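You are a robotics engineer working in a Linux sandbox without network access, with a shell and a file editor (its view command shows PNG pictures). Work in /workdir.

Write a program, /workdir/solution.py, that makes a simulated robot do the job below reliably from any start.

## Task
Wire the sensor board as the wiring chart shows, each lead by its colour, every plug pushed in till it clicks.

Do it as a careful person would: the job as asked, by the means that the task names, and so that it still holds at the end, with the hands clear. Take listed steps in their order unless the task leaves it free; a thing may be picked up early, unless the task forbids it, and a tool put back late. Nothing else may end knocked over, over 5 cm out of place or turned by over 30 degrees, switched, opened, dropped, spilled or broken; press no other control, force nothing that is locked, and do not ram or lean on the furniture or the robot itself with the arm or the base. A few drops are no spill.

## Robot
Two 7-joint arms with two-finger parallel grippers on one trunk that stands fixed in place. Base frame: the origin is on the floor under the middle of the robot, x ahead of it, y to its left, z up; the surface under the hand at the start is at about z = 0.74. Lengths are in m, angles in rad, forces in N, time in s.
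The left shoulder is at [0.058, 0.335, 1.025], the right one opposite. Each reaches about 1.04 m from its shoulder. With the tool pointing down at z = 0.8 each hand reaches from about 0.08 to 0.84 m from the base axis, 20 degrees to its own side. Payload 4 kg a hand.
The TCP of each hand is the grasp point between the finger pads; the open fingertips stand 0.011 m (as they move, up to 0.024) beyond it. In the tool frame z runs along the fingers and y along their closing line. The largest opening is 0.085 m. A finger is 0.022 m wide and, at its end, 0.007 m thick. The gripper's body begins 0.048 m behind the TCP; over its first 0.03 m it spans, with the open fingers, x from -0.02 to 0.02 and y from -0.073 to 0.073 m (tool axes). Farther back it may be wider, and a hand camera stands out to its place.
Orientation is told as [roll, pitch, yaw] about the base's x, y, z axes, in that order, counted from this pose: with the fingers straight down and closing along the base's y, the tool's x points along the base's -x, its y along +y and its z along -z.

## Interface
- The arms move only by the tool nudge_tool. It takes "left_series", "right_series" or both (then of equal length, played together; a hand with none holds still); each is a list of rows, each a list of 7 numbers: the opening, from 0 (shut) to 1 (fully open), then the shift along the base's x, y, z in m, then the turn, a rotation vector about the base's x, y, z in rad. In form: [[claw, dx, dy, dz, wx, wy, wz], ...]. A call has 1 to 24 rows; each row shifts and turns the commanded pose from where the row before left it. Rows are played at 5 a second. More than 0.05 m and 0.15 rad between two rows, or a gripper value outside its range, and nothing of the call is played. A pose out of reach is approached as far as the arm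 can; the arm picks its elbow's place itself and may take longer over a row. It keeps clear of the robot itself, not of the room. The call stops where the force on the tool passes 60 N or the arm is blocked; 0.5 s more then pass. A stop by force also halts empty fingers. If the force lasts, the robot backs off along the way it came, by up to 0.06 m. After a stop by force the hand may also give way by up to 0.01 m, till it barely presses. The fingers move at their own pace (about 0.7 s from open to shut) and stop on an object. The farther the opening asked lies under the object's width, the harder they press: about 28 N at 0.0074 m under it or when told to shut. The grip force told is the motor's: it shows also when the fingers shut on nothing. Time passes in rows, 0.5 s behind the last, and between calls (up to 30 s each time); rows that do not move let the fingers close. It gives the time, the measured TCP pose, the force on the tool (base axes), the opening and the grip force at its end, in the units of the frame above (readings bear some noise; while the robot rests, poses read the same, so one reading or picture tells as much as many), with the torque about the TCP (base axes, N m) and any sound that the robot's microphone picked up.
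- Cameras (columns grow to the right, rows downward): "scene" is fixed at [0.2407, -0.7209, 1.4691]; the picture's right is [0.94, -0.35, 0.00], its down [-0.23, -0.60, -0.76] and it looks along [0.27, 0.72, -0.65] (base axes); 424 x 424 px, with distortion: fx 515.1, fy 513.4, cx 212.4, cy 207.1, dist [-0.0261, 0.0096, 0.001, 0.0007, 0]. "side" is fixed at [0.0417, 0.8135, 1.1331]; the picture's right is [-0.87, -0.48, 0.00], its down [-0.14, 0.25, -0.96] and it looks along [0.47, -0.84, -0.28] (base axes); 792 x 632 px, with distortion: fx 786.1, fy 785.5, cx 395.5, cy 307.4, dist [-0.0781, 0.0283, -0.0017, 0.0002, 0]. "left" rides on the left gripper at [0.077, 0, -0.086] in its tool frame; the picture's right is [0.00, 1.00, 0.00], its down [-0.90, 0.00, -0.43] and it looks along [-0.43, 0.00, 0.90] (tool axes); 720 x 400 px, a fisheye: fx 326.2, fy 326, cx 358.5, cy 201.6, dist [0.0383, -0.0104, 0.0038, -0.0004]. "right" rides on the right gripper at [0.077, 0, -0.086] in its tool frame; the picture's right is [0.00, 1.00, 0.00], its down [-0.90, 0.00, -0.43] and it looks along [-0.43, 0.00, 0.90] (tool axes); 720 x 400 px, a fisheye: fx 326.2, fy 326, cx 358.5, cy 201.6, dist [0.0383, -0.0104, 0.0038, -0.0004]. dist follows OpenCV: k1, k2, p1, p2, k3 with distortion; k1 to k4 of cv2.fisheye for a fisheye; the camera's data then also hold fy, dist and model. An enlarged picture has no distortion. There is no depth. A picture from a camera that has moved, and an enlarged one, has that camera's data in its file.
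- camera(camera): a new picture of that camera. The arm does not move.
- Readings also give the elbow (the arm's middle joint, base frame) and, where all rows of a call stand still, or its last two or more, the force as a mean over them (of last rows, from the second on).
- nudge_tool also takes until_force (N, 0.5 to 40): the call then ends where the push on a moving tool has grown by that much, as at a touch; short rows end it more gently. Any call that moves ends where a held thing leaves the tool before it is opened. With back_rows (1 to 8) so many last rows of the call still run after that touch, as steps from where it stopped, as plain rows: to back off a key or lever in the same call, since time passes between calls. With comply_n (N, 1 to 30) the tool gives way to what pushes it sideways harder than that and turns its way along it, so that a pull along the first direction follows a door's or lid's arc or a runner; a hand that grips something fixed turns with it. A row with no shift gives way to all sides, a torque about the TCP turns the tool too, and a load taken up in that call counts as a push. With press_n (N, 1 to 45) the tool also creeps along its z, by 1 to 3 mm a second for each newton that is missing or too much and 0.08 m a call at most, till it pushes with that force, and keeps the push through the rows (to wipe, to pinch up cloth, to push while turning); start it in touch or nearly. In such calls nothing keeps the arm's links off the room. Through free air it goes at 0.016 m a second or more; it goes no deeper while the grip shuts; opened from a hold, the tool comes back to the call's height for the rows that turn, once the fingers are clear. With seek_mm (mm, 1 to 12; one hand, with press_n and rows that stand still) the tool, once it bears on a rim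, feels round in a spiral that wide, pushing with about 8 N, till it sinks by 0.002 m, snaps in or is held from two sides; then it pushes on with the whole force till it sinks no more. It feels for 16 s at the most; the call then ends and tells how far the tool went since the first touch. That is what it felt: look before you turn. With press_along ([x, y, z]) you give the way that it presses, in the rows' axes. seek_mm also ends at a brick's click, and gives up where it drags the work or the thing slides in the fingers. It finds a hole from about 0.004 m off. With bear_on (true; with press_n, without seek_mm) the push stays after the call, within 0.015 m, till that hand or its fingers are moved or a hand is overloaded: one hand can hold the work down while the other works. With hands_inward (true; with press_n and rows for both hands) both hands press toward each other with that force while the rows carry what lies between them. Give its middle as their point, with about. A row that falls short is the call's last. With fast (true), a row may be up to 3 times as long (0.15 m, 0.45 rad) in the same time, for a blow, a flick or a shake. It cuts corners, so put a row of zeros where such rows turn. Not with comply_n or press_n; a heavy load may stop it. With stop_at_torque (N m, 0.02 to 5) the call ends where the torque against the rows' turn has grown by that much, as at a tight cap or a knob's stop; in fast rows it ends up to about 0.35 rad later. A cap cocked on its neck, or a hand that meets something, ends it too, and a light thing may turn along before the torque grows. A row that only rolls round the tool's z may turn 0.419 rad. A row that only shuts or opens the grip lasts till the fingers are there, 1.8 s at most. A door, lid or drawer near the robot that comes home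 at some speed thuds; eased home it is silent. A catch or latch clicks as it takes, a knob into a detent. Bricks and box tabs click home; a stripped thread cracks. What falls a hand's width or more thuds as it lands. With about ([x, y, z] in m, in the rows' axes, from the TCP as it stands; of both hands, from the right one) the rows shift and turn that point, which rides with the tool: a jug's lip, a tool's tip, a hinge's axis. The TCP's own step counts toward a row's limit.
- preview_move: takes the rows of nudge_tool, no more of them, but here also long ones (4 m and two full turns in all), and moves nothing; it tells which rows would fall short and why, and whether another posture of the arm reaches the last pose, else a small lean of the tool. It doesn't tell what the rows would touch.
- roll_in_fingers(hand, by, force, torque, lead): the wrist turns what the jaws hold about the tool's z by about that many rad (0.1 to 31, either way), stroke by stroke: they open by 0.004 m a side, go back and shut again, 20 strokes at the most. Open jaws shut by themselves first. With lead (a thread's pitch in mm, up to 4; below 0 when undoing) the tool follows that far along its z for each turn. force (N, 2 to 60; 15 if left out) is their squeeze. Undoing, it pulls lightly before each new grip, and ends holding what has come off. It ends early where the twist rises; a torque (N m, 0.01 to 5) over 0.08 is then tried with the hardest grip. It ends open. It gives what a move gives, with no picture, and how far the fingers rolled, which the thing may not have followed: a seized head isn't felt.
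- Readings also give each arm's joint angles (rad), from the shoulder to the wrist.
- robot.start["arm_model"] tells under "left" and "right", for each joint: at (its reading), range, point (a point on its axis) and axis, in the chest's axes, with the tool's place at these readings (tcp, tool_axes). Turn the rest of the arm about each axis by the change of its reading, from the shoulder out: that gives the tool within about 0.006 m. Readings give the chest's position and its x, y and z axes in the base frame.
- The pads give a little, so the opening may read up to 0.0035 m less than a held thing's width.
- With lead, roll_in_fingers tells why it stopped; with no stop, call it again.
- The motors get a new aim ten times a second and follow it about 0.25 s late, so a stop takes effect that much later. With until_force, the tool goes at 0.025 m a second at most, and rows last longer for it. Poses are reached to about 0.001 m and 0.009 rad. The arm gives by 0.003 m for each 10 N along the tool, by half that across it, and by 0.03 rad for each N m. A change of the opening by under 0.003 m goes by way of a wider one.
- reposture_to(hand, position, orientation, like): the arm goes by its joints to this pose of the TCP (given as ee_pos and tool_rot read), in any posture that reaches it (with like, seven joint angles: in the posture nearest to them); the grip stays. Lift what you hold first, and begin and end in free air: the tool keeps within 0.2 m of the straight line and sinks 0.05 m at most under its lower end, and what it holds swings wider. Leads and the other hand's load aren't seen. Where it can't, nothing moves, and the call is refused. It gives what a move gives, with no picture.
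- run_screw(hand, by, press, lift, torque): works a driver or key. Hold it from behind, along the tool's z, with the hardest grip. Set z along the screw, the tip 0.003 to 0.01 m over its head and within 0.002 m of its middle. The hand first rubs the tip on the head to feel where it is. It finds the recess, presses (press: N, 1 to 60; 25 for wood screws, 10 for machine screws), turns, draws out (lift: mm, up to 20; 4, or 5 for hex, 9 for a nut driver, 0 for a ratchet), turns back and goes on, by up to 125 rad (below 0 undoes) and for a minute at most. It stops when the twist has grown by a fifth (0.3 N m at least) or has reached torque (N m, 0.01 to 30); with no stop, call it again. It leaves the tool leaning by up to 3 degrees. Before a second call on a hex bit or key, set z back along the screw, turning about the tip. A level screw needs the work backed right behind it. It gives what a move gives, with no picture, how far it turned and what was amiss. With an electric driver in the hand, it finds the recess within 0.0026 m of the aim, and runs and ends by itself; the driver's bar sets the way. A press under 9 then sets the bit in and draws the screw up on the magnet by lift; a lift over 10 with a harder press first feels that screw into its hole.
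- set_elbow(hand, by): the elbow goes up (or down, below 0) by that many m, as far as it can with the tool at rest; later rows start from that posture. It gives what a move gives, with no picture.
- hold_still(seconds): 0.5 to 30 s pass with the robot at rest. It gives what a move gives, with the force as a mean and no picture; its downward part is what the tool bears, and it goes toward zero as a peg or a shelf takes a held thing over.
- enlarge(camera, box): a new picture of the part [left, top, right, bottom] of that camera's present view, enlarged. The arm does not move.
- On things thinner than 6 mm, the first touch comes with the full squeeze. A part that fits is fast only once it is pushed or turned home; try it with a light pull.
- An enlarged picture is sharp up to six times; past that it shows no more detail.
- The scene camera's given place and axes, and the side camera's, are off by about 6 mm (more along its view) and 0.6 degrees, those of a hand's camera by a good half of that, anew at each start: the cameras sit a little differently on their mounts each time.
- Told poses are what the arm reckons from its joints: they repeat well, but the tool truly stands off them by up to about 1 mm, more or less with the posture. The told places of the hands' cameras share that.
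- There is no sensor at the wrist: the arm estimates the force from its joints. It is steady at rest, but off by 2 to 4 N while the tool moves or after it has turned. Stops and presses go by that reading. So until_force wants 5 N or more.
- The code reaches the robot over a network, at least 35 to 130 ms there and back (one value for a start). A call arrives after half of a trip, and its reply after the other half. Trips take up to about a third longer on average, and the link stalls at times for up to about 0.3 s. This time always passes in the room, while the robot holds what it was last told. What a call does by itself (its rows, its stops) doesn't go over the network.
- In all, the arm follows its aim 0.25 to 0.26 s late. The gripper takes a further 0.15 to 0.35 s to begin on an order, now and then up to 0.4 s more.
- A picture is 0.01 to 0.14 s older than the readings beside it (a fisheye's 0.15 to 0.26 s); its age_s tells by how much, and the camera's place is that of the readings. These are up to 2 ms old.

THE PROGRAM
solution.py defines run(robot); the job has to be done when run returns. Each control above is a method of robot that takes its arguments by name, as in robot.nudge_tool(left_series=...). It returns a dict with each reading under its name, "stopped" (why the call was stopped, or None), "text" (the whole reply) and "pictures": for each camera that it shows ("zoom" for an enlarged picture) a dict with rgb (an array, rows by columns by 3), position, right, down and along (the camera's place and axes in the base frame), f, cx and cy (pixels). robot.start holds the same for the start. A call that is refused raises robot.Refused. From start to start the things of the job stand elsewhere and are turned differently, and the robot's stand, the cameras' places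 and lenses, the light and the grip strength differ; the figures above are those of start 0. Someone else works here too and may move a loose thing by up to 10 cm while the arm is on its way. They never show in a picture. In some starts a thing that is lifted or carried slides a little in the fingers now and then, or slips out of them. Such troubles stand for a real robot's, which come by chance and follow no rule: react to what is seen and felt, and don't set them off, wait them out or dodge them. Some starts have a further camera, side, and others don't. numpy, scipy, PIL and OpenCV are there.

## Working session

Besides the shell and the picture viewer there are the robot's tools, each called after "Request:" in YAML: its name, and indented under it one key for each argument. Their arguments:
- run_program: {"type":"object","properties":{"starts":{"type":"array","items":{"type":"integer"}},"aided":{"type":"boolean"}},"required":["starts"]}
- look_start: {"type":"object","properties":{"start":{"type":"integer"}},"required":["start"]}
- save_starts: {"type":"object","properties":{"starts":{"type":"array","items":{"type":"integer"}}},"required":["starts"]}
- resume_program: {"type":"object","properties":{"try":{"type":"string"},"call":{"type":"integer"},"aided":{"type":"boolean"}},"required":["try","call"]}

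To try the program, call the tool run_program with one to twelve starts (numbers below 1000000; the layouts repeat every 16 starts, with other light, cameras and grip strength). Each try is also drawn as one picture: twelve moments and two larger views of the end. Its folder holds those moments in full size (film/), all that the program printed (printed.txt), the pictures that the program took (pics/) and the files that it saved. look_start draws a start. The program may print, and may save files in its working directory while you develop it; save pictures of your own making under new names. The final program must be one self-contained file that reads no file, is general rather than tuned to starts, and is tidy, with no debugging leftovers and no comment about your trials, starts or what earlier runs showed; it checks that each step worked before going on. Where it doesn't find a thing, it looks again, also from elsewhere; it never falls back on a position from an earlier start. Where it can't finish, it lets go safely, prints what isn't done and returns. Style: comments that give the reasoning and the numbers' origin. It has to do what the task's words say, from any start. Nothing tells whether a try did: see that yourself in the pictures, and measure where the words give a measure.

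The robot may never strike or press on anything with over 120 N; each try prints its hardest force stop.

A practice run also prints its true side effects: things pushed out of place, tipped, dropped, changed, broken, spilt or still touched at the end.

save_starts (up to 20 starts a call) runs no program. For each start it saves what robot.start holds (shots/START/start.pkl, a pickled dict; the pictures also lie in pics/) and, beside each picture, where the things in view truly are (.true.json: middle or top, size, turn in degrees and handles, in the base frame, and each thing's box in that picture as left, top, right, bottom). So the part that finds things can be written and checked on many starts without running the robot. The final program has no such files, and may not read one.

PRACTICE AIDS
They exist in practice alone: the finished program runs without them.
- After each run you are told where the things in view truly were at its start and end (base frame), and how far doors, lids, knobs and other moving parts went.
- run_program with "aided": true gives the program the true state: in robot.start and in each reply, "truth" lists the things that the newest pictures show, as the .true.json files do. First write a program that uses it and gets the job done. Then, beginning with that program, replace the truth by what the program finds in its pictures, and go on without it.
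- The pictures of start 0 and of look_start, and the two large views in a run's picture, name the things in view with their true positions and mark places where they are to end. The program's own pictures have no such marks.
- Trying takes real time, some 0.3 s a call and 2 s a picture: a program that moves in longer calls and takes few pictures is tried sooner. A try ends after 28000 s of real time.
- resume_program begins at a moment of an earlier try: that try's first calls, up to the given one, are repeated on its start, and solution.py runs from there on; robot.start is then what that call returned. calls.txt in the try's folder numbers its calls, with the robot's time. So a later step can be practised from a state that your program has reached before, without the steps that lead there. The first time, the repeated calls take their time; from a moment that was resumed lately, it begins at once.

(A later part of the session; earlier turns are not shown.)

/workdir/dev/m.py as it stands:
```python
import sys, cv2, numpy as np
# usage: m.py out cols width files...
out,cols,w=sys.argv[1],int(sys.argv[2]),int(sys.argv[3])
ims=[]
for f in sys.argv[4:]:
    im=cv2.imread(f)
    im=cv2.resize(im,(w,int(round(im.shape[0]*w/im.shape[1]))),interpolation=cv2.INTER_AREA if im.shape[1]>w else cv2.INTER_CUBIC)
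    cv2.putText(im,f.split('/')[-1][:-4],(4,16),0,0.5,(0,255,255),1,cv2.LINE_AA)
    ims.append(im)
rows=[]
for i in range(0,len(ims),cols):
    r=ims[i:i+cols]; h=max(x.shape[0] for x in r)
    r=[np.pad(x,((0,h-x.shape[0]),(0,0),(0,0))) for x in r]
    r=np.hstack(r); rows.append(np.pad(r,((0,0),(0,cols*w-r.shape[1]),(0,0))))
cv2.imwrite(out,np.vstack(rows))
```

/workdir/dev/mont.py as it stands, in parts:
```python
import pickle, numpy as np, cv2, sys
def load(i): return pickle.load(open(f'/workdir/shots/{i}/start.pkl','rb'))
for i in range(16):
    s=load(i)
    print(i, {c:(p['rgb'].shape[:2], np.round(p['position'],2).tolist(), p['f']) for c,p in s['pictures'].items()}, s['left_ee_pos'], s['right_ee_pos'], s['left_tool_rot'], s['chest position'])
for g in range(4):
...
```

View /workdir/tmp/a.png

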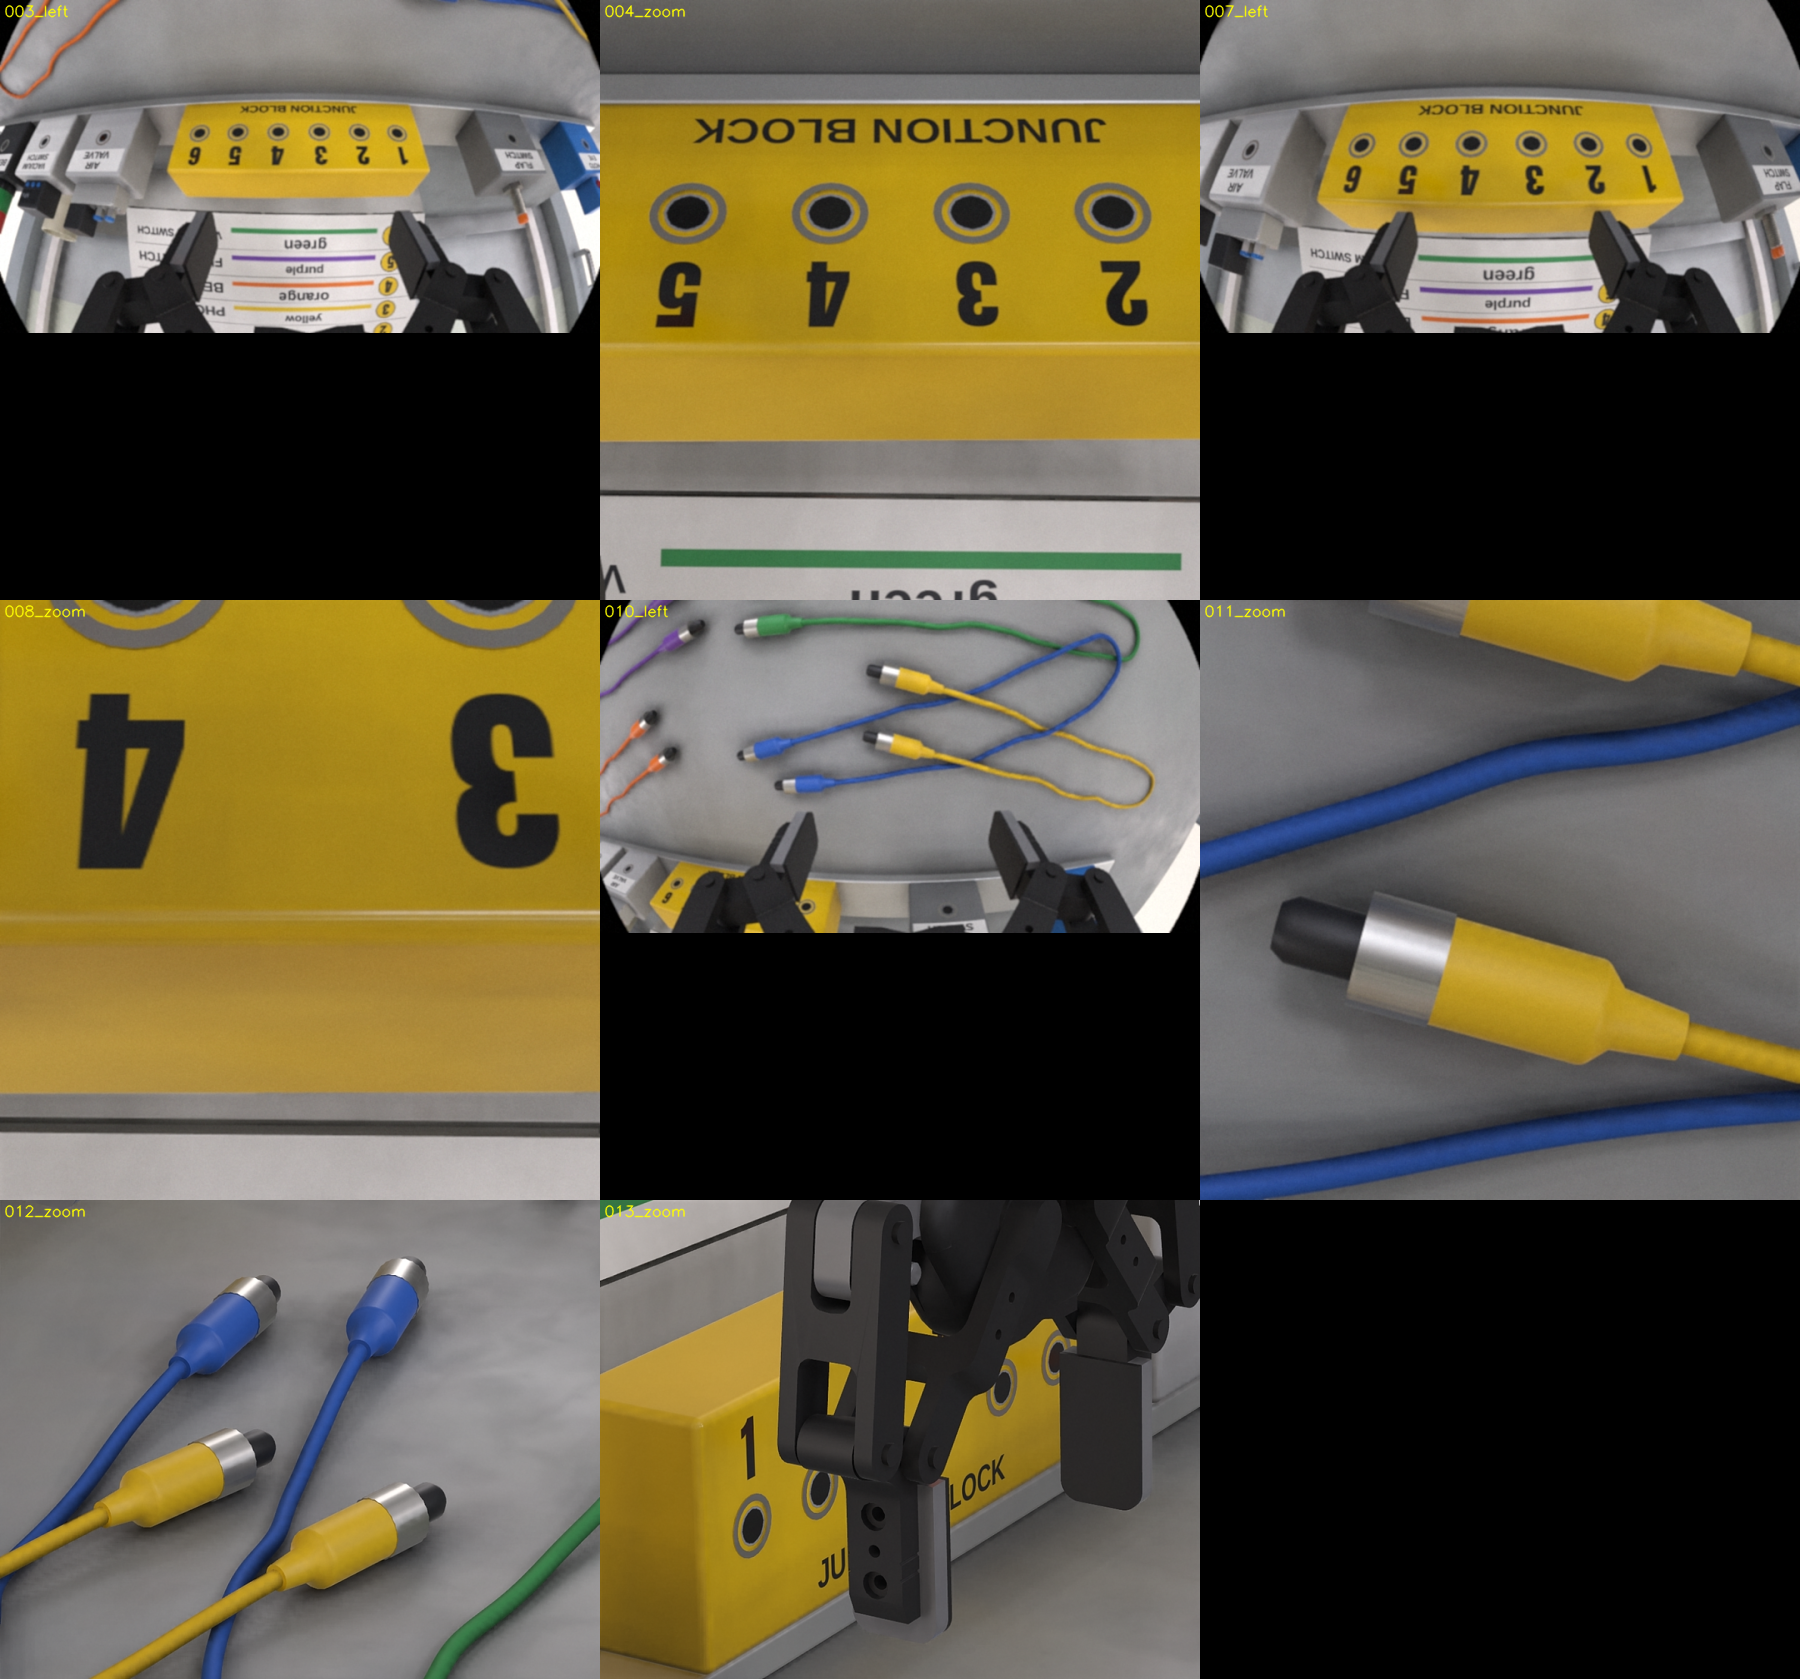

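```bash
cd /workdir; cat > dev/lib.py <<'E'
import numpy as np, cv2, json, pickle
from scipy.spatial.transform import Rotation as Rot
R0=np.diag([-1.,1,-1])
def rpy(r): return Rot.from_euler('xyz',r).as_matrix()@R0
def loadpic(path):
    d=json.load(open(path.replace('.png','.json')))
    d={k:(np.array(v) if isinstance(v,list) else v) for k,v in d.items()}
    d['rgb']=cv2.imread(path)[...,::-1].copy()
    return d
def axes(p): return np.array([p['right'],p['down'],p['along']])
def project(p,X):
    X=np.asarray(X,float); c=(X-p['position'])@axes(p).T
    fy=p.get('fy',p['f'])
    if p.get('model')=='fisheye':
        r=np.hypot(c[...,0],c[...,1]); th=np.arctan2(r,c[...,2]); k=p['dist']
        td=th*(1+k[0]*th**2+k[1]*th**4+k[2]*th**6+k[3]*th**8); s=td/np.maximum(r,1e-9)
        x,y=c[...,0]*s,c[...,1]*s
    else:
        x,y=c[...,0]/c[...,2],c[...,1]/c[...,2]
        if 'dist' in p:
            k1,k2,p1,p2,k3=p['dist']; r2=x*x+y*y; g=1+k1*r2+k2*r2**2+k3*r2**3
            x,y=x*g+2*p1*x*y+p2*(r2+2*x*x), y*g+p1*(r2+2*y*y)+2*p2*x*y
    return np.stack([x*p['f']+p['cx'],y*fy+p['cy']],-1)
def rays(p,uv):
    uv=np.asarray(uv,float); fy=p.get('fy',p['f'])
    x=(uv[...,0]-p['cx'])/p['f']; y=(uv[...,1]-p['cy'])/fy
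    if p.get('model')=='fisheye':
        td=np.hypot(x,y); th=td.copy(); k=p['dist']
        for _ in range(8): th=td/(1+k[0]*th**2+k[1]*th**4+k[2]*th**6+k[3]*th**8)
        s=np.sin(th)/np.maximum(td,1e-9); c=np.stack([x*s,y*s,np.cos(th)],-1)
    else:
        if 'dist' in p:
            q=cv2.undistortPoints(np.stack([x,y],-1).reshape(-1,1,2),np.eye(3),np.array(p['dist'])).reshape(uv.shape); x,y=q[...,0],q[...,1]
        c=np.stack([x,y,np.ones_like(x)],-1); c/=np.linalg.norm(c,axis=-1,keepdims=True)
    return c@axes(p)
def tri(obs):
    A=np.zeros((3,3)); b=np.zeros(3)
    for p,uv in obs:
        d=rays(p,uv); M=np.eye(3)-np.outer(d,d); A+=M; b+=M@p['position']
    return np.linalg.solve(A,b)
def ortho(p,o,u,v,nu,nv,res):
    g=np.asarray(o)+np.arange(nu)[None,:,None]*res*np.asarray(u)+np.arange(nv)[:,None,None]*res*np.asarray(v)
    m=project(p,g).astype(np.float32)
    return cv2.remap(p['rgb'],m[...,0],m[...,1],cv2.INTER_CUBIC)
def start(i): return pickle.load(open(f'/workdir/shots/{i}/start.pkl','rb'))
E
cat > tmp/t.py <<'E'
import sys; sys.path.insert(0,'dev')
from lib import *
a=loadpic('runs/002_start0/pics/003_left.png'); b=loadpic('runs/002_start0/pics/007_left.png'); z=loadpic('runs/002_start0/pics/004_zoom.png')
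def holes(p):
    g=p['rgb'].max(2); m=(g<70).astype(np.uint8)
    n,l,st,c=cv2.connectedComponentsWithStats(m)
    return [(c[i].round(1).tolist(),st[i,4]) for i in range(1,n) if 10<st[i,4]<3000 and 130<c[i][1]<(185 if p is not z else 280) and st[i,4]>0.6*st[i,2]*st[i,3]]
A=sorted(holes(a));B=sorted(holes(b));print(A);print(B);print(sorted(holes(z)))
A6=[x[0] for x in A if 220<x[0][0]<500 and x[0][1]<165];B6=[x[0] for x in B if 170<x[0][0]<560]
for u,v in zip(A6,B6): print(tri([(a,u),(b,v)]), project(z,tri([(a,u),(b,v)])))
E
python3 tmp/t.py; cat runs/002_start0/pics/0{04,08,11,12}_zoom.json
```

```text
[([123.6, 164.7], np.int32(43)), ([239.0, 159.5], np.int32(73)), ([285.0, 158.4], np.int32(88)), ([333.4, 157.9], np.int32(88)), ([382.8, 157.8], np.int32(85)), ([430.9, 158.5], np.int32(78)), ([476.1, 159.5], np.int32(70))]
[([59.9, 179.3], np.int32(66)), ([193.6, 174.0], np.int32(172)), ([255.7, 172.6], np.int32(208)), ([325.4, 171.9], np.int32(237)), ([397.4, 171.9], np.int32(229)), ([466.1, 172.9], np.int32(198)), ([527.0, 174.2], np.int32(161)), ([716.2, 140.2], np.int32(13))]
[([105.1, 254.9], np.int32(1499)), ([275.7, 254.9], np.int32(1470)), ([416.0, 156.5], np.int32(162)), ([445.6, 254.4], np.int32(1455)), ([615.0, 254.4], np.int32(1448))]
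[ 0.57834074 -0.09129856  0.7801439 ] [-77.38957339 249.86688399]
[ 0.58667013 -0.05690304  0.77394201] [ 94.9644426  250.94319883]
[ 0.60927179 -0.0203474   0.75727811] [268.68053346 253.95553535]
[0.5685433  0.01894738 0.78721728] [443.70894985 247.72139282]
[0.55843529 0.04998838 0.79473313] [611.00853526 246.09384166]
[0.5587133  0.0823075  0.79441958] [778.91930571 245.7260146 ]
{"position": [0.3881, 0.0007, 0.9285], "right": [-0.0003, 1.0, 0.0002], "down": [0.5028, 0.0001, 0.8644], "along": [0.8644, 0.0004, -0.5028], "f": 1119.9, "cx": 354.1, "cy": 402.6, "age_s": 0.188}{"position": [0.4391, 0.0013, 0.8774], "right": [0.0008, 1.0, -0.0036], "down": [0.4948, 0.0027, 0.869], "along": [0.869, -0.0024, -0.4948], "f": 1884.9, "cx": 351.0, "cy": 127.4, "age_s": 0.203}{"position": [0.3436, 0.181, 0.9368], "right": [0.0068, 1.0, -0.0053], "down": [0.9016, -0.0038, 0.4325], "along": [0.4325, -0.0077, -0.9016], "f": 1882.6, "cx": 350.6, "cy": 611.3, "age_s": 0.188}{"position": [0.0417, 0.8135, 1.1331], "right": [-0.8746, -0.4849, 0.0], "down": [-0.1359, 0.2452, -0.9599], "along": [0.4654, -0.8395, -0.2803], "f": 4463.9, "cx": 341.6, "cy": -527.3, "age_s": 0.035}
```

```bash
cd /workdir; cat > solution.py <<'E'
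import numpy as np, time, pickle
from scipy.spatial.transform import Rotation as Rot
R0=np.diag([-1.,1,-1])
def rpy(r): return Rot.from_euler('xyz',r).as_matrix()@R0
class B:
    def __init__(s,robot): s.r=robot; s.last=robot.start; s.claw={'left':1.,'right':1.}
    def pose(s,h): return np.array(s.last[h+'_ee_pos']), rpy(s.last[h+'_tool_rot'])
    def move(s,h,p,R,claw=None,step=0.045,**kw):
        p0,Ra=s.pose(h)
        if claw is not None: s.claw[h]=claw
        d=np.array(p)-p0; w=Rot.from_matrix(R@Ra.T).as_rotvec()
        n=int(max(1,np.ceil(np.linalg.norm(d)/step),np.ceil(np.linalg.norm(w)/0.14)))
        row=[s.claw[h]]+list(d/n)+list(w/n)
        t=time.time()
        s.last=s.r.nudge_tool(**{h+'_series':[row]*n},**kw)
        print('move',h,p,'->',s.last[h+'_ee_pos'],s.last[h+'_tool_rot'],s.last['stopped'],s.last[h+'_joint angles'],s.last[h+'_elbow'],'t',s.last['time'])
        return s.last
def run(robot):
    b=B(robot)
    for h,sg in (('left',1),('right',-1)):
        b.move(h,[0.42,0.3*sg,1.15],rpy([0,0,0]))
        q=np.array(b.last[h+'_joint angles'])
        r=robot.set_elbow(hand=h,by=-0.05); b.last=r; print(r[h+'_joint angles'],r[h+'_elbow'])
        q=np.array(b.last[h+'_joint angles'])
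        q[4]-=np.pi*np.sign(q[4]); q[5]*=-1; q[6]-=np.pi*np.sign(q[6])
        try:
            r=robot.reposture_to(hand=h,position=[0.42,0.3*sg,1.15],orientation=[0,0,0],like=q.tolist()); b.last=r
            print(r['text'])
        except robot.Refused as e: print('refused',e)
    b.move('right',[0.35,-0.45,1.1],rpy([0,0,0]))
    for p,r in (([0.46,0.0,0.86],[0,-0.7,0]),([0.48,0.12,0.88],[0,-0.5,-0.6]),([0.48,-0.1,0.88],[0,-0.5,0.6]),([0.53,0.0,0.95],[0,-0.1,0]),([0.46,0.27,0.86],[0,-0.7,0]),([0.48,0.35,0.88],[0,-0.5,-0.6]),([0.42,0.1,0.85],[0,-0.35,-1.6]),([0.35,0.1,0.85],[0,-0.35,-2.4]),([0.35,0.1,0.85],[0,-0.35,0]),([0.4,-0.1,0.85],[0,-0.35,1.6])):
        b.move('left',p,rpy(r)); robot.camera(camera='left')
    b.move('left',[0.4,0.3,1.0],rpy([0,0,0]))
    b.move('left',[0.35,0.45,1.1],rpy([0,0,0]))
    for p,r in (([0.46,-0.27,0.86],[0,-0.7,0]),([0.48,-0.15,0.88],[0,-0.5,-0.6]),([0.48,-0.37,0.88],[0,-0.5,0.6]),([0.5,0.0,0.95],[0,-1.1,0])):
        b.move('right',p,rpy(r)); robot.camera(camera='right')
E
```

```text
(no output)
```

Request:
run_program:
  starts: [0]

```text
start 0: the program ran to its end; ended at 90 s after 37 calls; force stops 0; side effects: none; picture: runs/003_start0/film.png
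truly, at the start (base frame, m): yellow lead middle [0.434, 0.34, 0.743]; yellow plug middle [0.363, 0.18, 0.748], turned -178.0 degrees; yellow plug middle [0.412, 0.175, 0.748], turned -160.0 degrees; purple lead middle [0.323, -0.176, 0.743]; purple plug middle [0.269, -0.014, 0.747], turned -169.0 degrees; purple plug middle [0.31, -0.005, 0.747], turned -169.0 degrees; blue lead middle [0.386, 0.241, 0.745]; blue plug middle [0.414, 0.064, 0.747], turned 12.0 degrees; blue plug middle [0.447, 0.095, 0.747], turned 4.0 degrees; green lead middle [0.305, 0.252, 0.743]; green plug middle [0.275, 0.084, 0.747], turned 177.0 degrees; green plug middle [0.317, 0.082, 0.747], turned 177.0 degrees; orange lead middle [0.464, -0.233, 0.743]; orange plug middle [0.382, -0.083, 0.747], turned -159.0 degrees; orange plug middle [0.421, -0.067, 0.747], turned -159.0 degrees; wiring chart middle [0.805, -0.035, 0.903], turned -92.0 degrees
truly, at the end (base frame, m): yellow lead middle [0.434, 0.34, 0.743]; yellow plug middle [0.363, 0.18, 0.748], turned -178.0 degrees; yellow plug middle [0.412, 0.175, 0.748], turned -160.0 degrees; purple lead middle [0.323, -0.176, 0.743]; purple plug middle [0.269, -0.014, 0.747], turned -169.0 degrees; purple plug middle [0.31, -0.005, 0.747], turned -169.0 degrees; blue lead middle [0.386, 0.241, 0.745]; blue plug middle [0.414, 0.064, 0.747], turned 12.0 degrees; blue plug middle [0.447, 0.095, 0.747], turned 4.0 degrees; green lead middle [0.305, 0.252, 0.743]; green plug middle [0.275, 0.084, 0.747], turned 177.0 degrees; green plug middle [0.317, 0.082, 0.747], turned 177.0 degrees; orange lead middle [0.464, -0.233, 0.743]; orange plug middle [0.382, -0.083, 0.747], turned -159.0 degrees; orange plug middle [0.421, -0.067, 0.747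], turned -159.0 degrees; wiring chart middle [0.805, -0.035, 0.903], turned -92.0 degrees
4806, 0.1199, 0.8796] [0.002, -0.503, -0.595] None [-0.063, 0.454, -0.609, 2.185, -1.932, -0.19, -0.993] [0.2409, 0.3481, 1.4039] t 49.3
move left [0.48, -0.1, 0.88] -> [0.4796, -0.0993, 0.8796] [0.004, -0.49, 0.599] None [0.904, 0.876, -0.279, 1.204, -2.398, -1.258, -1.997] [0.264, 0.0809, 1.2961] t 52.0
move left [0.53, 0.0, 0.95] -> [0.5301, -0.0006, 0.9498] [-0.014, -0.108, -0.003] None [0.304, 0.726, -0.656, 1.267, -2.621, -1.216, -0.976] [0.3263, 0.2541, 1.342] t 53.9
move left [0.46, 0.27, 0.86] -> [0.4629, 0.2585, 0.864] [0.007, -0.67, -0.002] None [-0.202, 0.496, -0.698, 2.531, -0.883, -0.689, -2.527] [0.251, 0.376, 1.397] t 58.3
move left [0.48, 0.35, 0.88] -> [0.4799, 0.3504, 0.8808] [0.0, -0.501, -0.605] None [-0.915, 0.48, -0.754, 2.203, -0.232, 0.25, -2.047] [0.1711, 0.485, 1.3999] t 60.0
move left [0.42, 0.1, 0.85] -> [0.4196, 0.0991, 0.8486] [0.003, -0.346, -1.595] None [-0.134, 0.6, -0.663, 2.009, 0.079, 0.501, -2.025] [0.2911, 0.368, 1.374] t 62.4
move left [0.35, 0.1, 0.85] -> [0.3511, 0.1008, 0.8502] [0.005, -0.351, -2.405] None [-0.192, 0.719, -0.895, 1.944, 0.278, 0.805, -1.525] [0.327, 0.3899, 1.345] t 64.4
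move left [0.35, 0.1, 0.85] -> [0.3493, 0.1002, 0.8509] [-0.005, -0.355, 0.005] None [1.728, 0.569, 1.157, 2.33, -0.859, 0.387, -3.081] [0.0332, 0.1001, 1.3761] t 68.8
move left [0.4, -0.1, 0.85] -> [0.3508, 0.0953, 0.8506] [-0.003, -0.355, 0.045] None [1.78, 0.646, 1.25, 2.306, -0.93, 0.475, -3.061] [0.016, 0.0752, 1.3569] t 69.8
move left [0.4, 0.3, 1.0] -> [0.3992, 0.3, 0.9993] [-0.009, 0.003, 0.005] None [1.215, 0.447, 1.59, 1.902, -0.473, 1.286, -2.625] [0.1359, 0.1589, 1.4019] t 71.7
move left [0.35, 0.45, 1.1] -> [0.3499, 0.4501, 1.1004] [0.004, 0.003, -0.004] None [1.189, 0.19, 1.855, 1.709, -0.178, 1.489, -2.45] [0.105, 0.2549, 1.4371] t 73.5
move right [0.46, -0.27, 0.86] -> [0.4542, -0.2809, 0.8755] [0.001, -0.646, 0.0] None [-0.684, 0.923, -1.496, 2.531, -1.241, -1.215, -2.032] [0.3099, -0.548, 1.284] t 79.6
move right [0.48, -0.15, 0.88] -> [0.4805, -0.1504, 0.8802] [-0.002, -0.495, -0.599] None [-0.04, 0.942, -1.299, 1.937, -1.747, -1.492, -2.381] [0.3959, -0.353, 1.277] t 82.1
move right [0.48, -0.37, 0.88] -> [0.4787, -0.369, 0.8798] [-0.002, -0.501, 0.6] None [-1.257, 1.173, -1.663, 2.183, -1.763, -0.946, -0.389] [0.167, -0.7008, 1.1928] t 86.0
move right [0.5, 0.0, 0.95] -> [0.5017, -0.0016, 0.9501] [-0.003, -1.103, 0.002] None [0.386, 0.976, -1.145, 2.087, -1.157, -1.752, -2.412] [0.383, -0.2081, 1.2649] t 90.1
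```

```bash
cd /workdir; cut -c1-260 runs/003_start0/printed.txt | head -60; cat runs/003_start0/calls.txt | head -12;  python3 dev/m.py tmp/a.png 3 600 $(ls runs/003_start0/pics/*.png | grep -v 000_)
```

```text
move left [0.42, 0.3, 1.15] -> [0.42, 0.2995, 1.1496] [0.002, -0.007, 0.002] None [-0.691, 0.206, -0.977, 1.389, 0.173, 1.63, 2.875] [0.1169, 0.3881, 1.438] t 1.2
[-0.871, 0.527, -1.653, 1.381, 0.539, 1.775, 2.468] [0.1829, 0.4951, 1.3919]
time: 21.1
left_ee_pos: [0.4204, 0.2999, 1.1497]
left_tool_rot: [0.0, -0.005, -0.003]
left_ft_force: [2.3, 0.4, -1.3]
left_ft_torque: [-0.01, 0.37, -0.13]
left_opening: 0.0853
left_finger_force: 0.0
left_joint angles: [-0.881, 0.497, -1.618, 1.382, -2.632, -1.754, -0.635]
left_elbow: [0.1748, 0.488, 1.398]
right_ee_pos: [0.4446, -0.1181, 1.0641]
right_tool_rot: [0.0, -0.002, 0.0]
right_ft_force: [0.5, -1.7, -0.1]
right_ft_torque: [0.22, -0.04, -0.02]
right_opening: 0.0853
right_finger_force: 0.0
right_joint angles: [0.051, 0.386, -0.674, 1.408, 0.241, 1.429, 2.419]
right_elbow: [0.215, -0.329, 1.416]
chest position: [-0.0001, 0.0001, 1.0249]
chest axes: [[1.0, 0.0, 0.0], [0.0, 1.0, 0.0], [0.0, 0.0, 1.0]]
move right [0.42, -0.3, 1.15] -> [0.4199, -0.3007, 1.1498] [0.0, -0.002, 0.0] None [-0.421, 0.15, -0.6, 1.391, 0.084, 1.625, 2.972] [0.111, -0.36, 1.4411] t 22.9
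[-0.874, 0.511, -1.628, 1.379, 0.522, 1.766, 2.491] [0.1791, -0.4911, 1.3949]
time: 41.3
left_ee_pos: [0.4197, 0.2999, 1.1497]
left_tool_rot: [0.0, -0.005, -0.003]
left_ft_force: [0.2, 0.1, 0.0]
left_ft_torque: [-0.03, 0.0, -0.05]
left_opening: 0.0853
left_finger_force: 0.0
left_joint angles: [-0.883, 0.496, -1.62, 1.384, -2.634, -1.754, -0.635]
left_elbow: [0.1741, 0.4879, 1.3981]
right_ee_pos: [0.4203, -0.2995, 1.1505]
right_tool_rot: [0.002, -0.002, 0.005]
right_ft_force: [-0.7, -1.3, -0.3]
right_ft_torque: [0.1, -0.16, -0.02]
right_opening: 0.0853
right_finger_force: 0.0
right_joint angles: [-0.881, 0.487, -1.6, 1.379, -2.646, -1.751, -0.62]
right_elbow: [0.172, -0.4849, 1.4]
chest position: [-0.0001, 0.0001, 1.0249]
chest axes: [[1.0, 0.0, 0.0], [0.0, 1.0, 0.0], [0.0, 0.0, 1.0]]
move right [0.35, -0.45, 1.1] -> [0.3499, -0.4504, 1.1001] [0.0, -0.002, -0.004] None [-1.499, 0.634, -1.904, 1.658, -2.541, -1.691, -0.398] [0.0639, -0.574, 1.3681] t 43.5
move left [0.46, 0.0, 0.86] -> [0.4597, 0.0001, 0.8604] [-0.005, -0.697, 0.005] None [0.689, 0.654, -0.468, 2.039, -1.583, -0.85, -2.349] [0.2599, 0.1731, 1.36] t 46.5
move left [0.48, 0.12, 0.88] -> [0.4806, 0.1199, 0.8796] [0.002, -0.503, -0.595] None [-0.063, 0.454, -0.609, 2.185, -1.932, -0.19, -0.993] [0.2409, 0.3481, 1.4039] t 49.3
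move left [0.48, -0.1, 0.88] -> [0.4796, -0.0993, 0.8796] [0.004, -0.49, 0.599] None [0.904, 0.876, -0.279, 1.204, -2.398, -1.258, -1.997] [0.264, 0.0809, 1.2961] t 52.0
move left [0.53, 0.0, 0.95] -> [0.5301, -0.0006, 0.9498] [-0.014, -0.108, -0.003] None [0.304, 0.726, -0.656, 1.267, -2.621, -1.216, -0.976] [0.3263, 0.2541, 1.342] t 53.9
move left [0.46, 0.27, 0.86] -> [0.4629, 0.2585, 0.864] [0.007, -0.67, -0.002] None [-0.202, 0.496, -0.698, 2.531, -0.883, -0.689, -2.527] [0.251, 0.376, 1.397] t 58.3
move left [0.48, 0.35, 0.88] -> [0.4799, 0.3504, 0.8808] [0.0, -0.501, -0.605] None [-0.915, 0.48, -0.754, 2.203, -0.232, 0.25, -2.047] [0.1711, 0.485, 1.3999] t 60.0
move left [0.42, 0.1, 0.85] -> [0.4196, 0.0991, 0.8486] [0.003, -0.346, -1.595] None [-0.134, 0.6, -0.663, 2.009, 0.079, 0.501, -2.025] [0.2911, 0.368, 1.374] t 62.4
move left [0.35, 0.1, 0.85] -> [0.3511, 0.1008, 0.8502] [0.005, -0.351, -2.405] None [-0.192, 0.719, -0.895, 1.944, 0.278, 0.805, -1.525] [0.327, 0.3899, 1.345] t 64.4
move left [0.35, 0.1, 0.85] -> [0.3493, 0.1002, 0.8509] [-0.005, -0.355, 0.005] None [1.728, 0.569, 1.157, 2.33, -0.859, 0.387, -3.081] [0.0332, 0.1001, 1.3761] t 68.8
move left [0.4, -0.1, 0.85] -> [0.3508, 0.0953, 0.8506] [-0.003, -0.355, 0.045] None [1.78, 0.646, 1.25, 2.306, -0.93, 0.475, -3.061] [0.016, 0.0752, 1.3569] t 69.8
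move left [0.4, 0.3, 1.0] -> [0.3992, 0.3, 0.9993] [-0.009, 0.003, 0.005] None [1.215, 0.447, 1.59, 1.902, -0.473, 1.286, -2.625] [0.1359, 0.1589, 1.4019] t 71.7
move left [0.35, 0.45, 1.1] -> [0.3499, 0.4501, 1.1004] [0.004, 0.003, -0.004] None [1.189, 0.19, 1.855, 1.709, -0.178, 1.489, -2.45] [0.105, 0.2549, 1.4371] t 73.5
move right [0.46, -0.27, 0.86] -> [0.4542, -0.2809, 0.8755] [0.001, -0.646, 0.0] None [-0.684, 0.923, -1.496, 2.531, -1.241, -1.215, -2.032] [0.3099, -0.548, 1.284] t 79.6
move right [0.48, -0.15, 0.88] -> [0.4805, -0.1504, 0.8802] [-0.002, -0.495, -0.599] None [-0.04, 0.942, -1.299, 1.937, -1.747, -1.492, -2.381] [0.3959, -0.353, 1.277] t 82.1
move right [0.48, -0.37, 0.88] -> [0.4787, -0.369, 0.8798] [-0.002, -0.501, 0.6] None [-1.257, 1.173, -1.663, 2.183, -1.763, -0.946, -0.389] [0.167, -0.7008, 1.1928] t 86.0
move right [0.5, 0.0, 0.95] -> [0.5017, -0.0016, 0.9501] [-0.003, -1.103, 0.002] None [0.386, 0.976, -1.145, 2.087, -1.157, -1.752, -2.412] [0.383, -0.2081, 1.2649] t 90.1
1 1.2 s nudge_tool
2 3.4 s set_elbow
3 21.1 s reposture_to
4 22.9 s nudge_tool
5 25.7 s set_elbow
6 41.3 s reposture_to
7 43.5 s nudge_tool
8 46.5 s nudge_tool
9 46.6 s camera
10 49.3 s nudge_tool
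11 49.4 s camera
12 52.0 s nudge_tool
```

View /workdir/tmp/a.png

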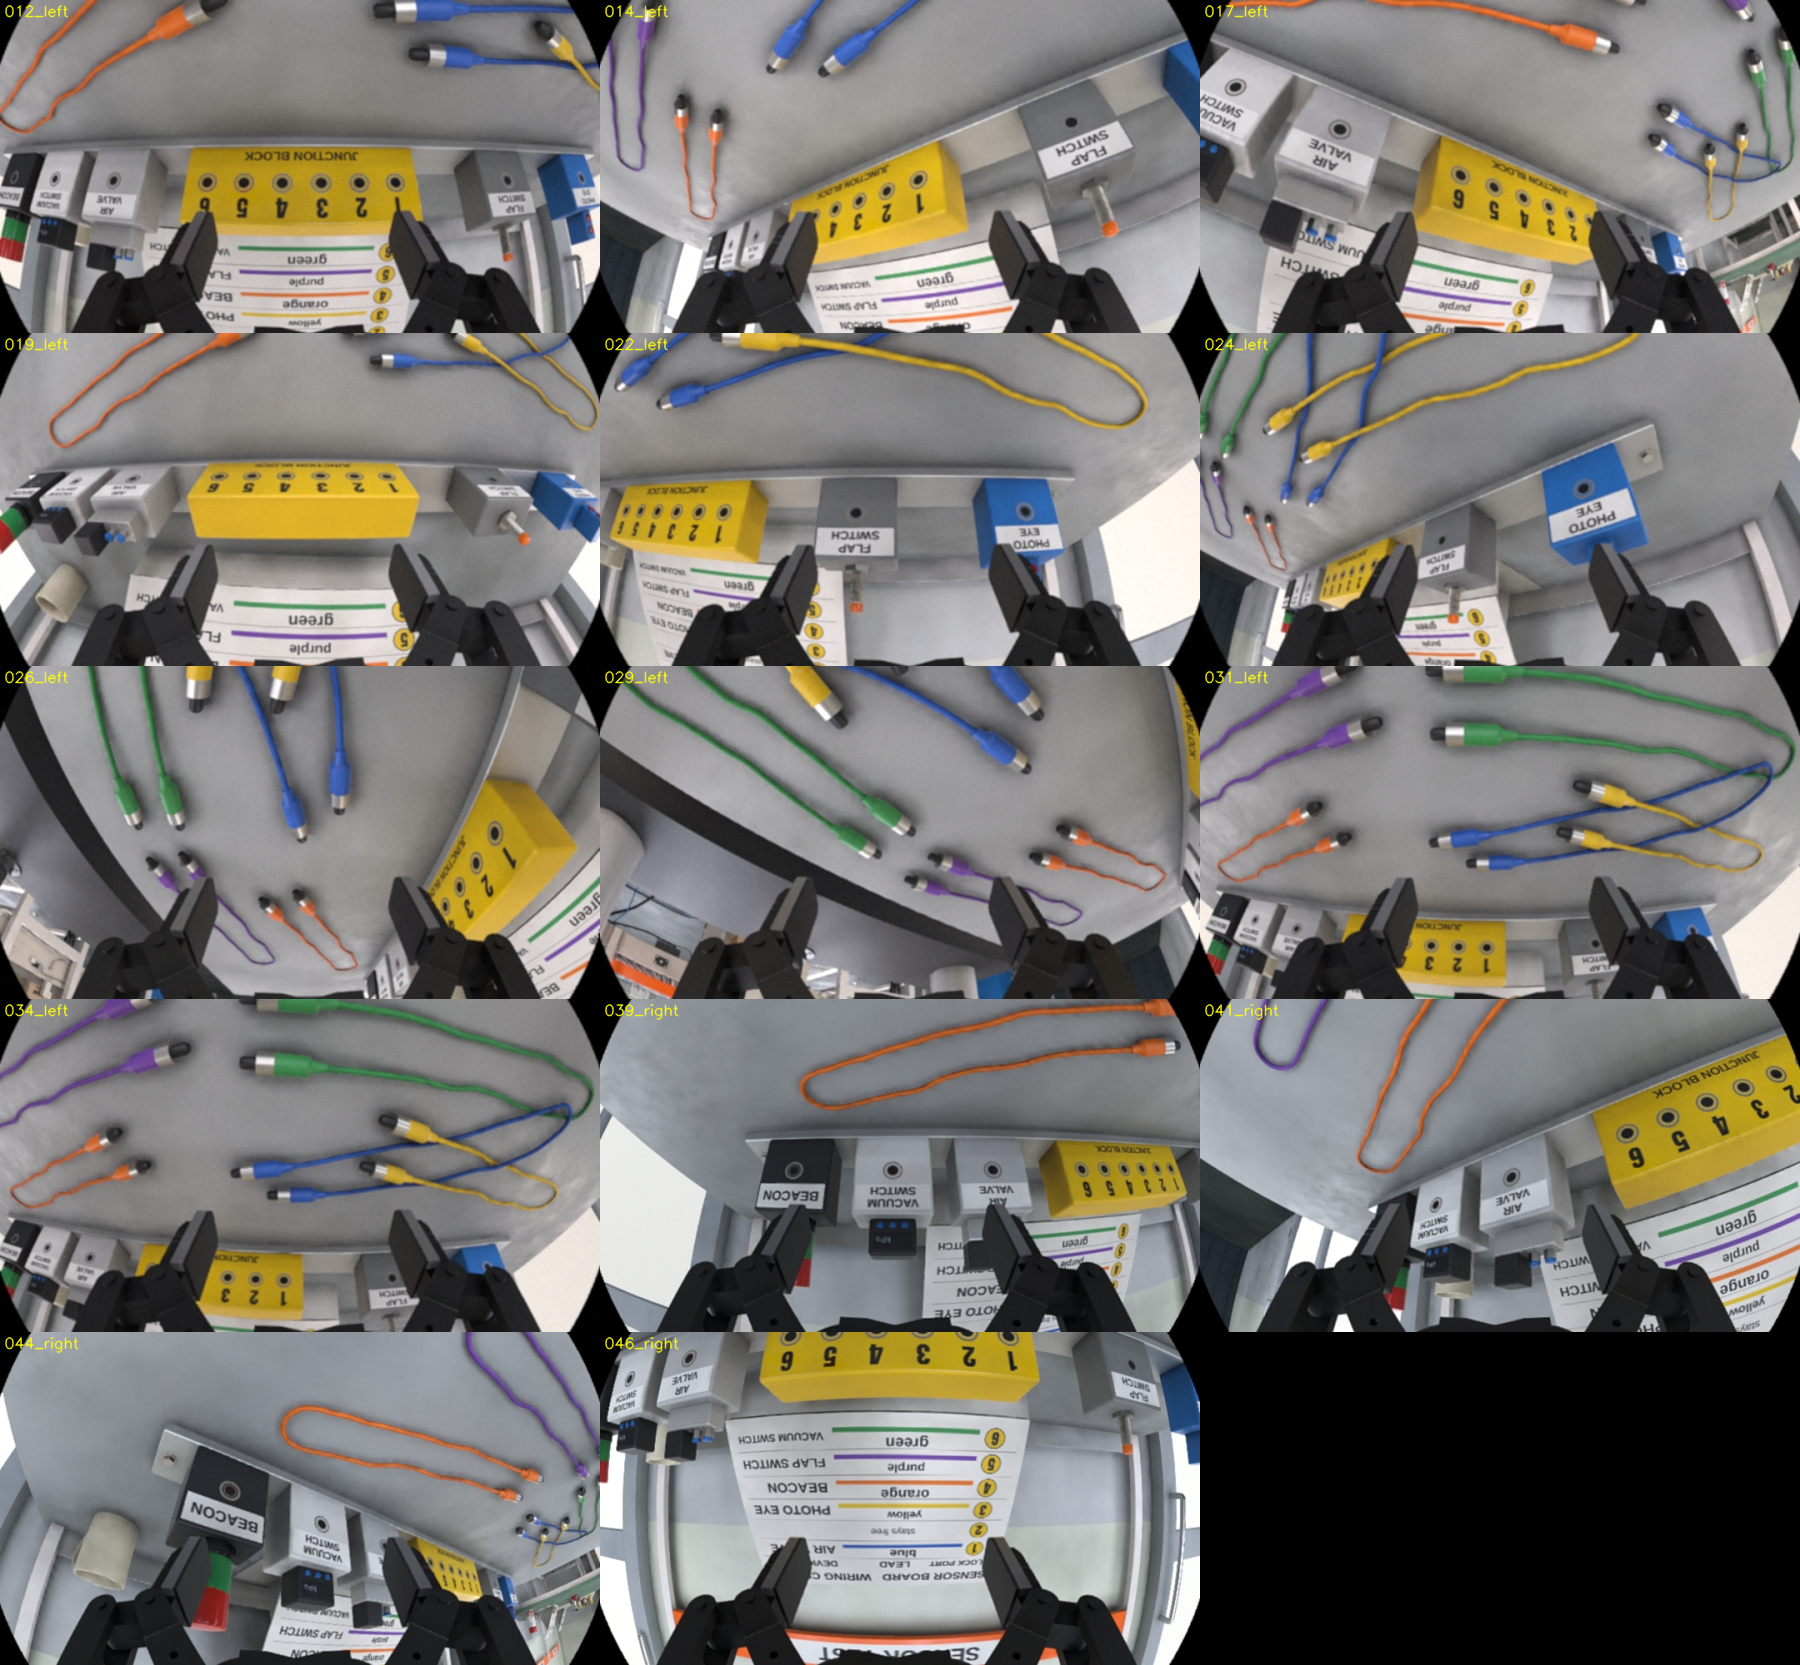

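```bash
cd /workdir; cat > tmp/ba.py <<'E'
import sys,glob; sys.path.insert(0,'dev')
from lib import *
from scipy.optimize import least_squares
fs=[f for f in sorted(glob.glob('runs/003_start0/pics/*.png')) if '000_' not in f]
P={f.split('/')[-1][:3]:loadpic(f) for f in fs}
k=1.2
def at(n,x,y):
    i=list(P).index(n); return P[n],np.array([(x-600*(i%3))*k,(y-333*(i//3))*k])
S={}
S['1']=tri([at('012',396,182),at('014',918,180),at('019',392,476)])
S['6']=tri([at('012',206,183),at('017',1460,175),at('019',219,476)])
for j in range(2,6): S[str(j)]=S['1']+(S['6']-S['1'])*(j-1)/5
S['flap']=tri([at('012',507,180),at('014',1071,122),at('022',856,513)])
S['photo']=tri([at('022',1025,511),at('024',1584,488)])
S['air']=tri([at('039',992,1170),at('041',1511,1177),at('017',1339,129)])
S['vac']=tri([at('039',892,1170),at('041',1436,1205),at('044',321,1524)])
S['bea']=tri([at('039',794,1170),at('044',229,1490)])
for n,v in S.items(): print(n,v.round(4))
obs=[]
tiles=[]
for n,p in P.items():
  for s,X in S.items():
    uv=project(p,X); d=X-p['position']
    if not(20<uv[0]<700 and 10<uv[1]<245) or np.linalg.norm(d)>0.3 or d[0]/np.linalg.norm(d)<0.45: continue
    im=ortho(p,X+[0,0.0125,0.0125],[0,-1,0],[0,0,-1],101,101,0.00025)
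    g=im.astype(float).max(2)
    yy,xx=np.mgrid[-9:10,-9:10]*0+0,0
    y,x=np.mgrid[-30:31,-30:31]; r=np.hypot(x,y)*0.25
    t=(r<4.2)/np.sum(r<4.2)-((r>4.2)&(r<6.5))/np.sum((r>4.2)&(r<6.5))
    sc=cv2.filter2D(g,-1,t)[30:71,30:71]; j,i=np.unravel_index(sc.argmin(),sc.shape)
    if s=='bea': continue
    Y=X+np.array([0,-(i-20),-(j-20)])*0.00025
    obs.append((n,s,project(p,Y))); im=im.copy(); cv2.circle(im,(i+30,j+30),2,(255,0,0),-1); tiles.append(im)
while len(tiles)%14: tiles.append(tiles[0]*0)
cv2.imwrite('tmp/a.png',np.vstack([np.hstack(tiles[i:i+14]) for i in range(0,len(tiles),14)])[...,::-1])
names=[s for s in S if s!='bea']
def corr(p,c):
    q=dict(p); A=axes(p); q['position']=p['position']+c[:3]@A; A2=Rot.from_rotvec(c[3:]).as_matrix().T@A
    q['right'],q['down'],q['along']=A2; return q
def res(x):
    r=[]
    for n,s,uv in obs:
        c=x[:6] if int(n)<37 else x[6:12]
        r.append(project(corr(P[n],c),x[12+3*names.index(s):][:3])-uv)
    return np.concatenate(r+[x[:12]/np.tile([.004]*3+[.006]*3,2)*0.4])
x0=np.concatenate([np.zeros(12)]+[S[s] for s in names])
o=least_squares(res,x0,loss='soft_l1',f_scale=0.5)
print(np.median(np.abs(o.fun)),np.sort(np.abs(o.fun))[-10:]); print(o.x[:12].round(4))
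for s,v in zip(names,o.x[12:].reshape(-1,3)): print(s,v.round(4))
pickle.dump((P,o.x,names),open('tmp/ba.pkl','wb'))
E
python3 tmp/ba.py
```

```text
1 [0.5605 0.0884 0.7928]
6 [ 0.5625 -0.0814  0.7916]
2 [0.5609 0.0545 0.7925]
3 [0.5613 0.0205 0.7923]
4 [ 0.5617 -0.0135  0.7921]
5 [ 0.5621 -0.0474  0.7919]
flap [0.5656 0.2213 0.7894]
photo [0.5633 0.3758 0.7903]
air [ 0.5636 -0.1899  0.7869]
vac [ 0.5623 -0.2862  0.7866]
bea [ 0.5633 -0.3802  0.7863]
0.11168433767825975 [0.41954175 0.43207178 0.46858324 0.51153439 0.55995631 0.65355203
 0.71628327 0.72526008 0.73334565 0.88265054]
[-0.0043  0.0035 -0.0088 -0.0039  0.0098  0.0008 -0.0011  0.0073 -0.0073
 -0.0049  0.0107 -0.0005]
1 [0.5595 0.0864 0.7979]
6 [ 0.5626 -0.0845  0.7972]
2 [0.5598 0.0524 0.7979]
3 [0.5603 0.0182 0.7979]
4 [ 0.5628 -0.0157  0.7969]
5 [ 0.5626 -0.0502  0.797 ]
flap [0.5589 0.2205 0.798 ]
photo [0.5602 0.3756 0.7972]
air [ 0.5603 -0.1894  0.7979]
vac [ 0.5604 -0.2845  0.7977]
```

View /workdir/tmp/a.png

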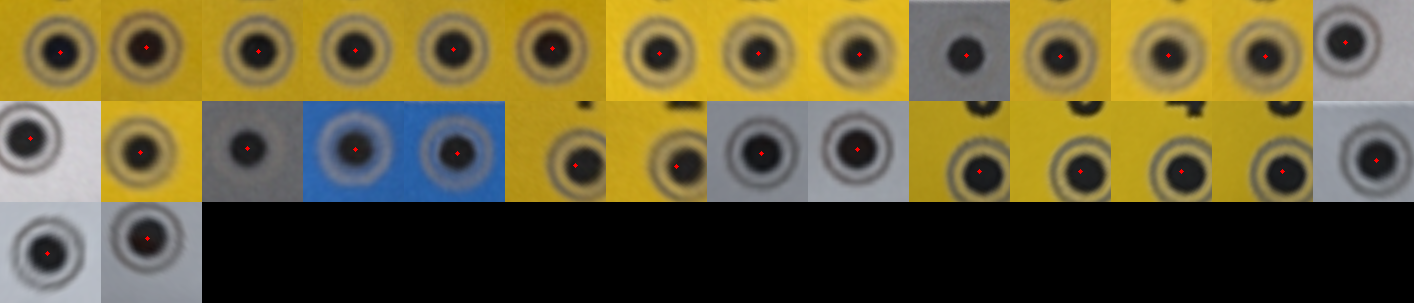

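```bash
cd /workdir; cat > tmp/ba2.py <<'E'
import sys,glob; sys.path.insert(0,'dev')
from lib import *
from scipy.optimize import least_squares
P,x,names=pickle.load(open('tmp/ba.pkl','rb'))
names.append('bea'); x=np.r_[x,0.561,-0.379,0.7977]
def corr(p,c):
    q=dict(p); A=axes(p); q['position']=p['position']+c[:3]@A; A2=Rot.from_rotvec(c[3:]).as_matrix().T@A
    q['right'],q['down'],q['along']=A2; return q
cam=lambda n,x: corr(P[n],x[:6] if int(n)<37 else x[6:12])
for it in range(3):
  obs=[];tiles=[]
  for n in P:
    p=cam(n,x)
    for s,X in zip(names,x[12:].reshape(-1,3)):
        uv=project(p,X); d=X-p['position']
        if not(20<uv[0]<700 and 10<uv[1]<245) or np.linalg.norm(d)>0.36 or d[0]/np.linalg.norm(d)<0.35: continue
        im=ortho(p,X+[0,0.0125,0.0125],[0,-1,0],[0,0,-1],101,101,0.00025)
        g=im.astype(float).max(2)
        y,xx=np.mgrid[-40:41,-40:41]; r=np.hypot(xx,y)*0.25
        t=(r<4.2)/np.sum(r<4.2)-((r>4.2)&(r<6.5))/np.sum((r>4.2)&(r<6.5))
        if s=='bea': t=((r>5.5)&(r<7.5))/np.sum((r>5.5)&(r<7.5))-((r>7.5)&(r<9))/np.sum((r>7.5)&(r<9))
        sc=cv2.filter2D(g,-1,t)[30:71,30:71]; j,i=np.unravel_index(sc.argmin(),sc.shape)
        if sc.min()>-8 or min(i,j)==0 or max(i,j)==40: continue
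        di=0.5*(sc[j,i-1]-sc[j,i+1])/(sc[j,i-1]-2*sc[j,i]+sc[j,i+1]); dj=0.5*(sc[j-1,i]-sc[j+1,i])/(sc[j-1,i]-2*sc[j,i]+sc[j+1,i])
        Y=X+np.array([0,-(i+di-20),-(j+dj-20)])*0.00025
        obs.append((n,s,project(p,Y)))
  def res(x):
    r=[project(cam(n,x),x[12+3*names.index(s):][:3])-uv for n,s,uv in obs]
    return np.concatenate(r+[x[:12]/np.tile([.004]*3+[.006]*3,2)*0.3])
  o=least_squares(res,x,loss='soft_l1',f_scale=0.5); x=o.x
  print(len(obs),np.median(np.abs(o.fun)),np.sort(np.abs(o.fun))[-10:].round(2)); print(o.x[:12].round(4))
for s,v in zip(names,o.x[12:].reshape(-1,3)): print(s,v.round(4))
pickle.dump((P,o.x,names),open('tmp/ba2.pkl','wb'))
T=[t for t in json.load(open('shots/0/pics/000_side.true.json'))['things'] if 'plug' in t['name']]
ims=[]
for n in ['026','031']:
    im=ortho(cam(n,x),[0.5,0.22,0.7475],[0,-1,0],[-1,0,0],700,520,0.0005).copy()
    for t in T:
        c=t['centre']; cv2.circle(im,(int((0.22-c[1])*2000),int((0.5-c[0])*2000)),3,(255,0,0),-1)
    ims.append(im)
top=np.hstack(ims)
f=[ortho(cam(n,x),[0.560,y0,0.92],[0,-1,0],[0,0,-1],700,380,0.0005) for n,y0 in (('022',0.45),('012',0.175))]
g=[ortho(cam(n,x),[0.560,y0,0.92],[0,-1,0],[0,0,-1],700,380,0.0005) for n,y0 in (('039',-0.12),('044',-0.12))]
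cv2.imwrite('tmp/a.png',np.vstack([top,np.hstack(f),np.hstack(g)])[...,::-1])
E
python3 tmp/ba2.py
```

```text
44 0.19856136872207716 [0.73 0.74 0.75 0.8  0.94 0.99 1.05 1.21 1.79 1.91]
[-0.0042  0.     -0.0071 -0.0026  0.0075 -0.0002 -0.0001  0.004  -0.0068
 -0.0039  0.0045  0.0013]
48 0.20787104213985685 [1.01 1.04 1.04 1.05 1.12 1.14 1.16 1.18 1.19 1.25]
[-0.0034 -0.0015 -0.0058 -0.0011  0.006   0.0002  0.0006  0.0018 -0.0061
 -0.0037  0.0018  0.0019]
48 0.20562462636270595 [1.   1.02 1.04 1.07 1.12 1.13 1.16 1.19 1.21 1.25]
[-0.0034 -0.0015 -0.0058 -0.0011  0.0059  0.0002  0.0006  0.0018 -0.0061
 -0.0036  0.0018  0.0019]
1 [0.5597 0.086  0.7916]
6 [ 0.561  -0.0845  0.791 ]
2 [0.56   0.0519 0.7916]
3 [0.5602 0.0179 0.7915]
4 [ 0.5612 -0.0161  0.7909]
5 [ 0.5607 -0.0503  0.7912]
flap [0.5595 0.2207 0.7913]
photo [0.5608 0.3758 0.7903]
air [ 0.5608 -0.1898  0.7911]
vac [ 0.5607 -0.2851  0.791 ]
bea [ 0.561  -0.3804  0.7908]
```

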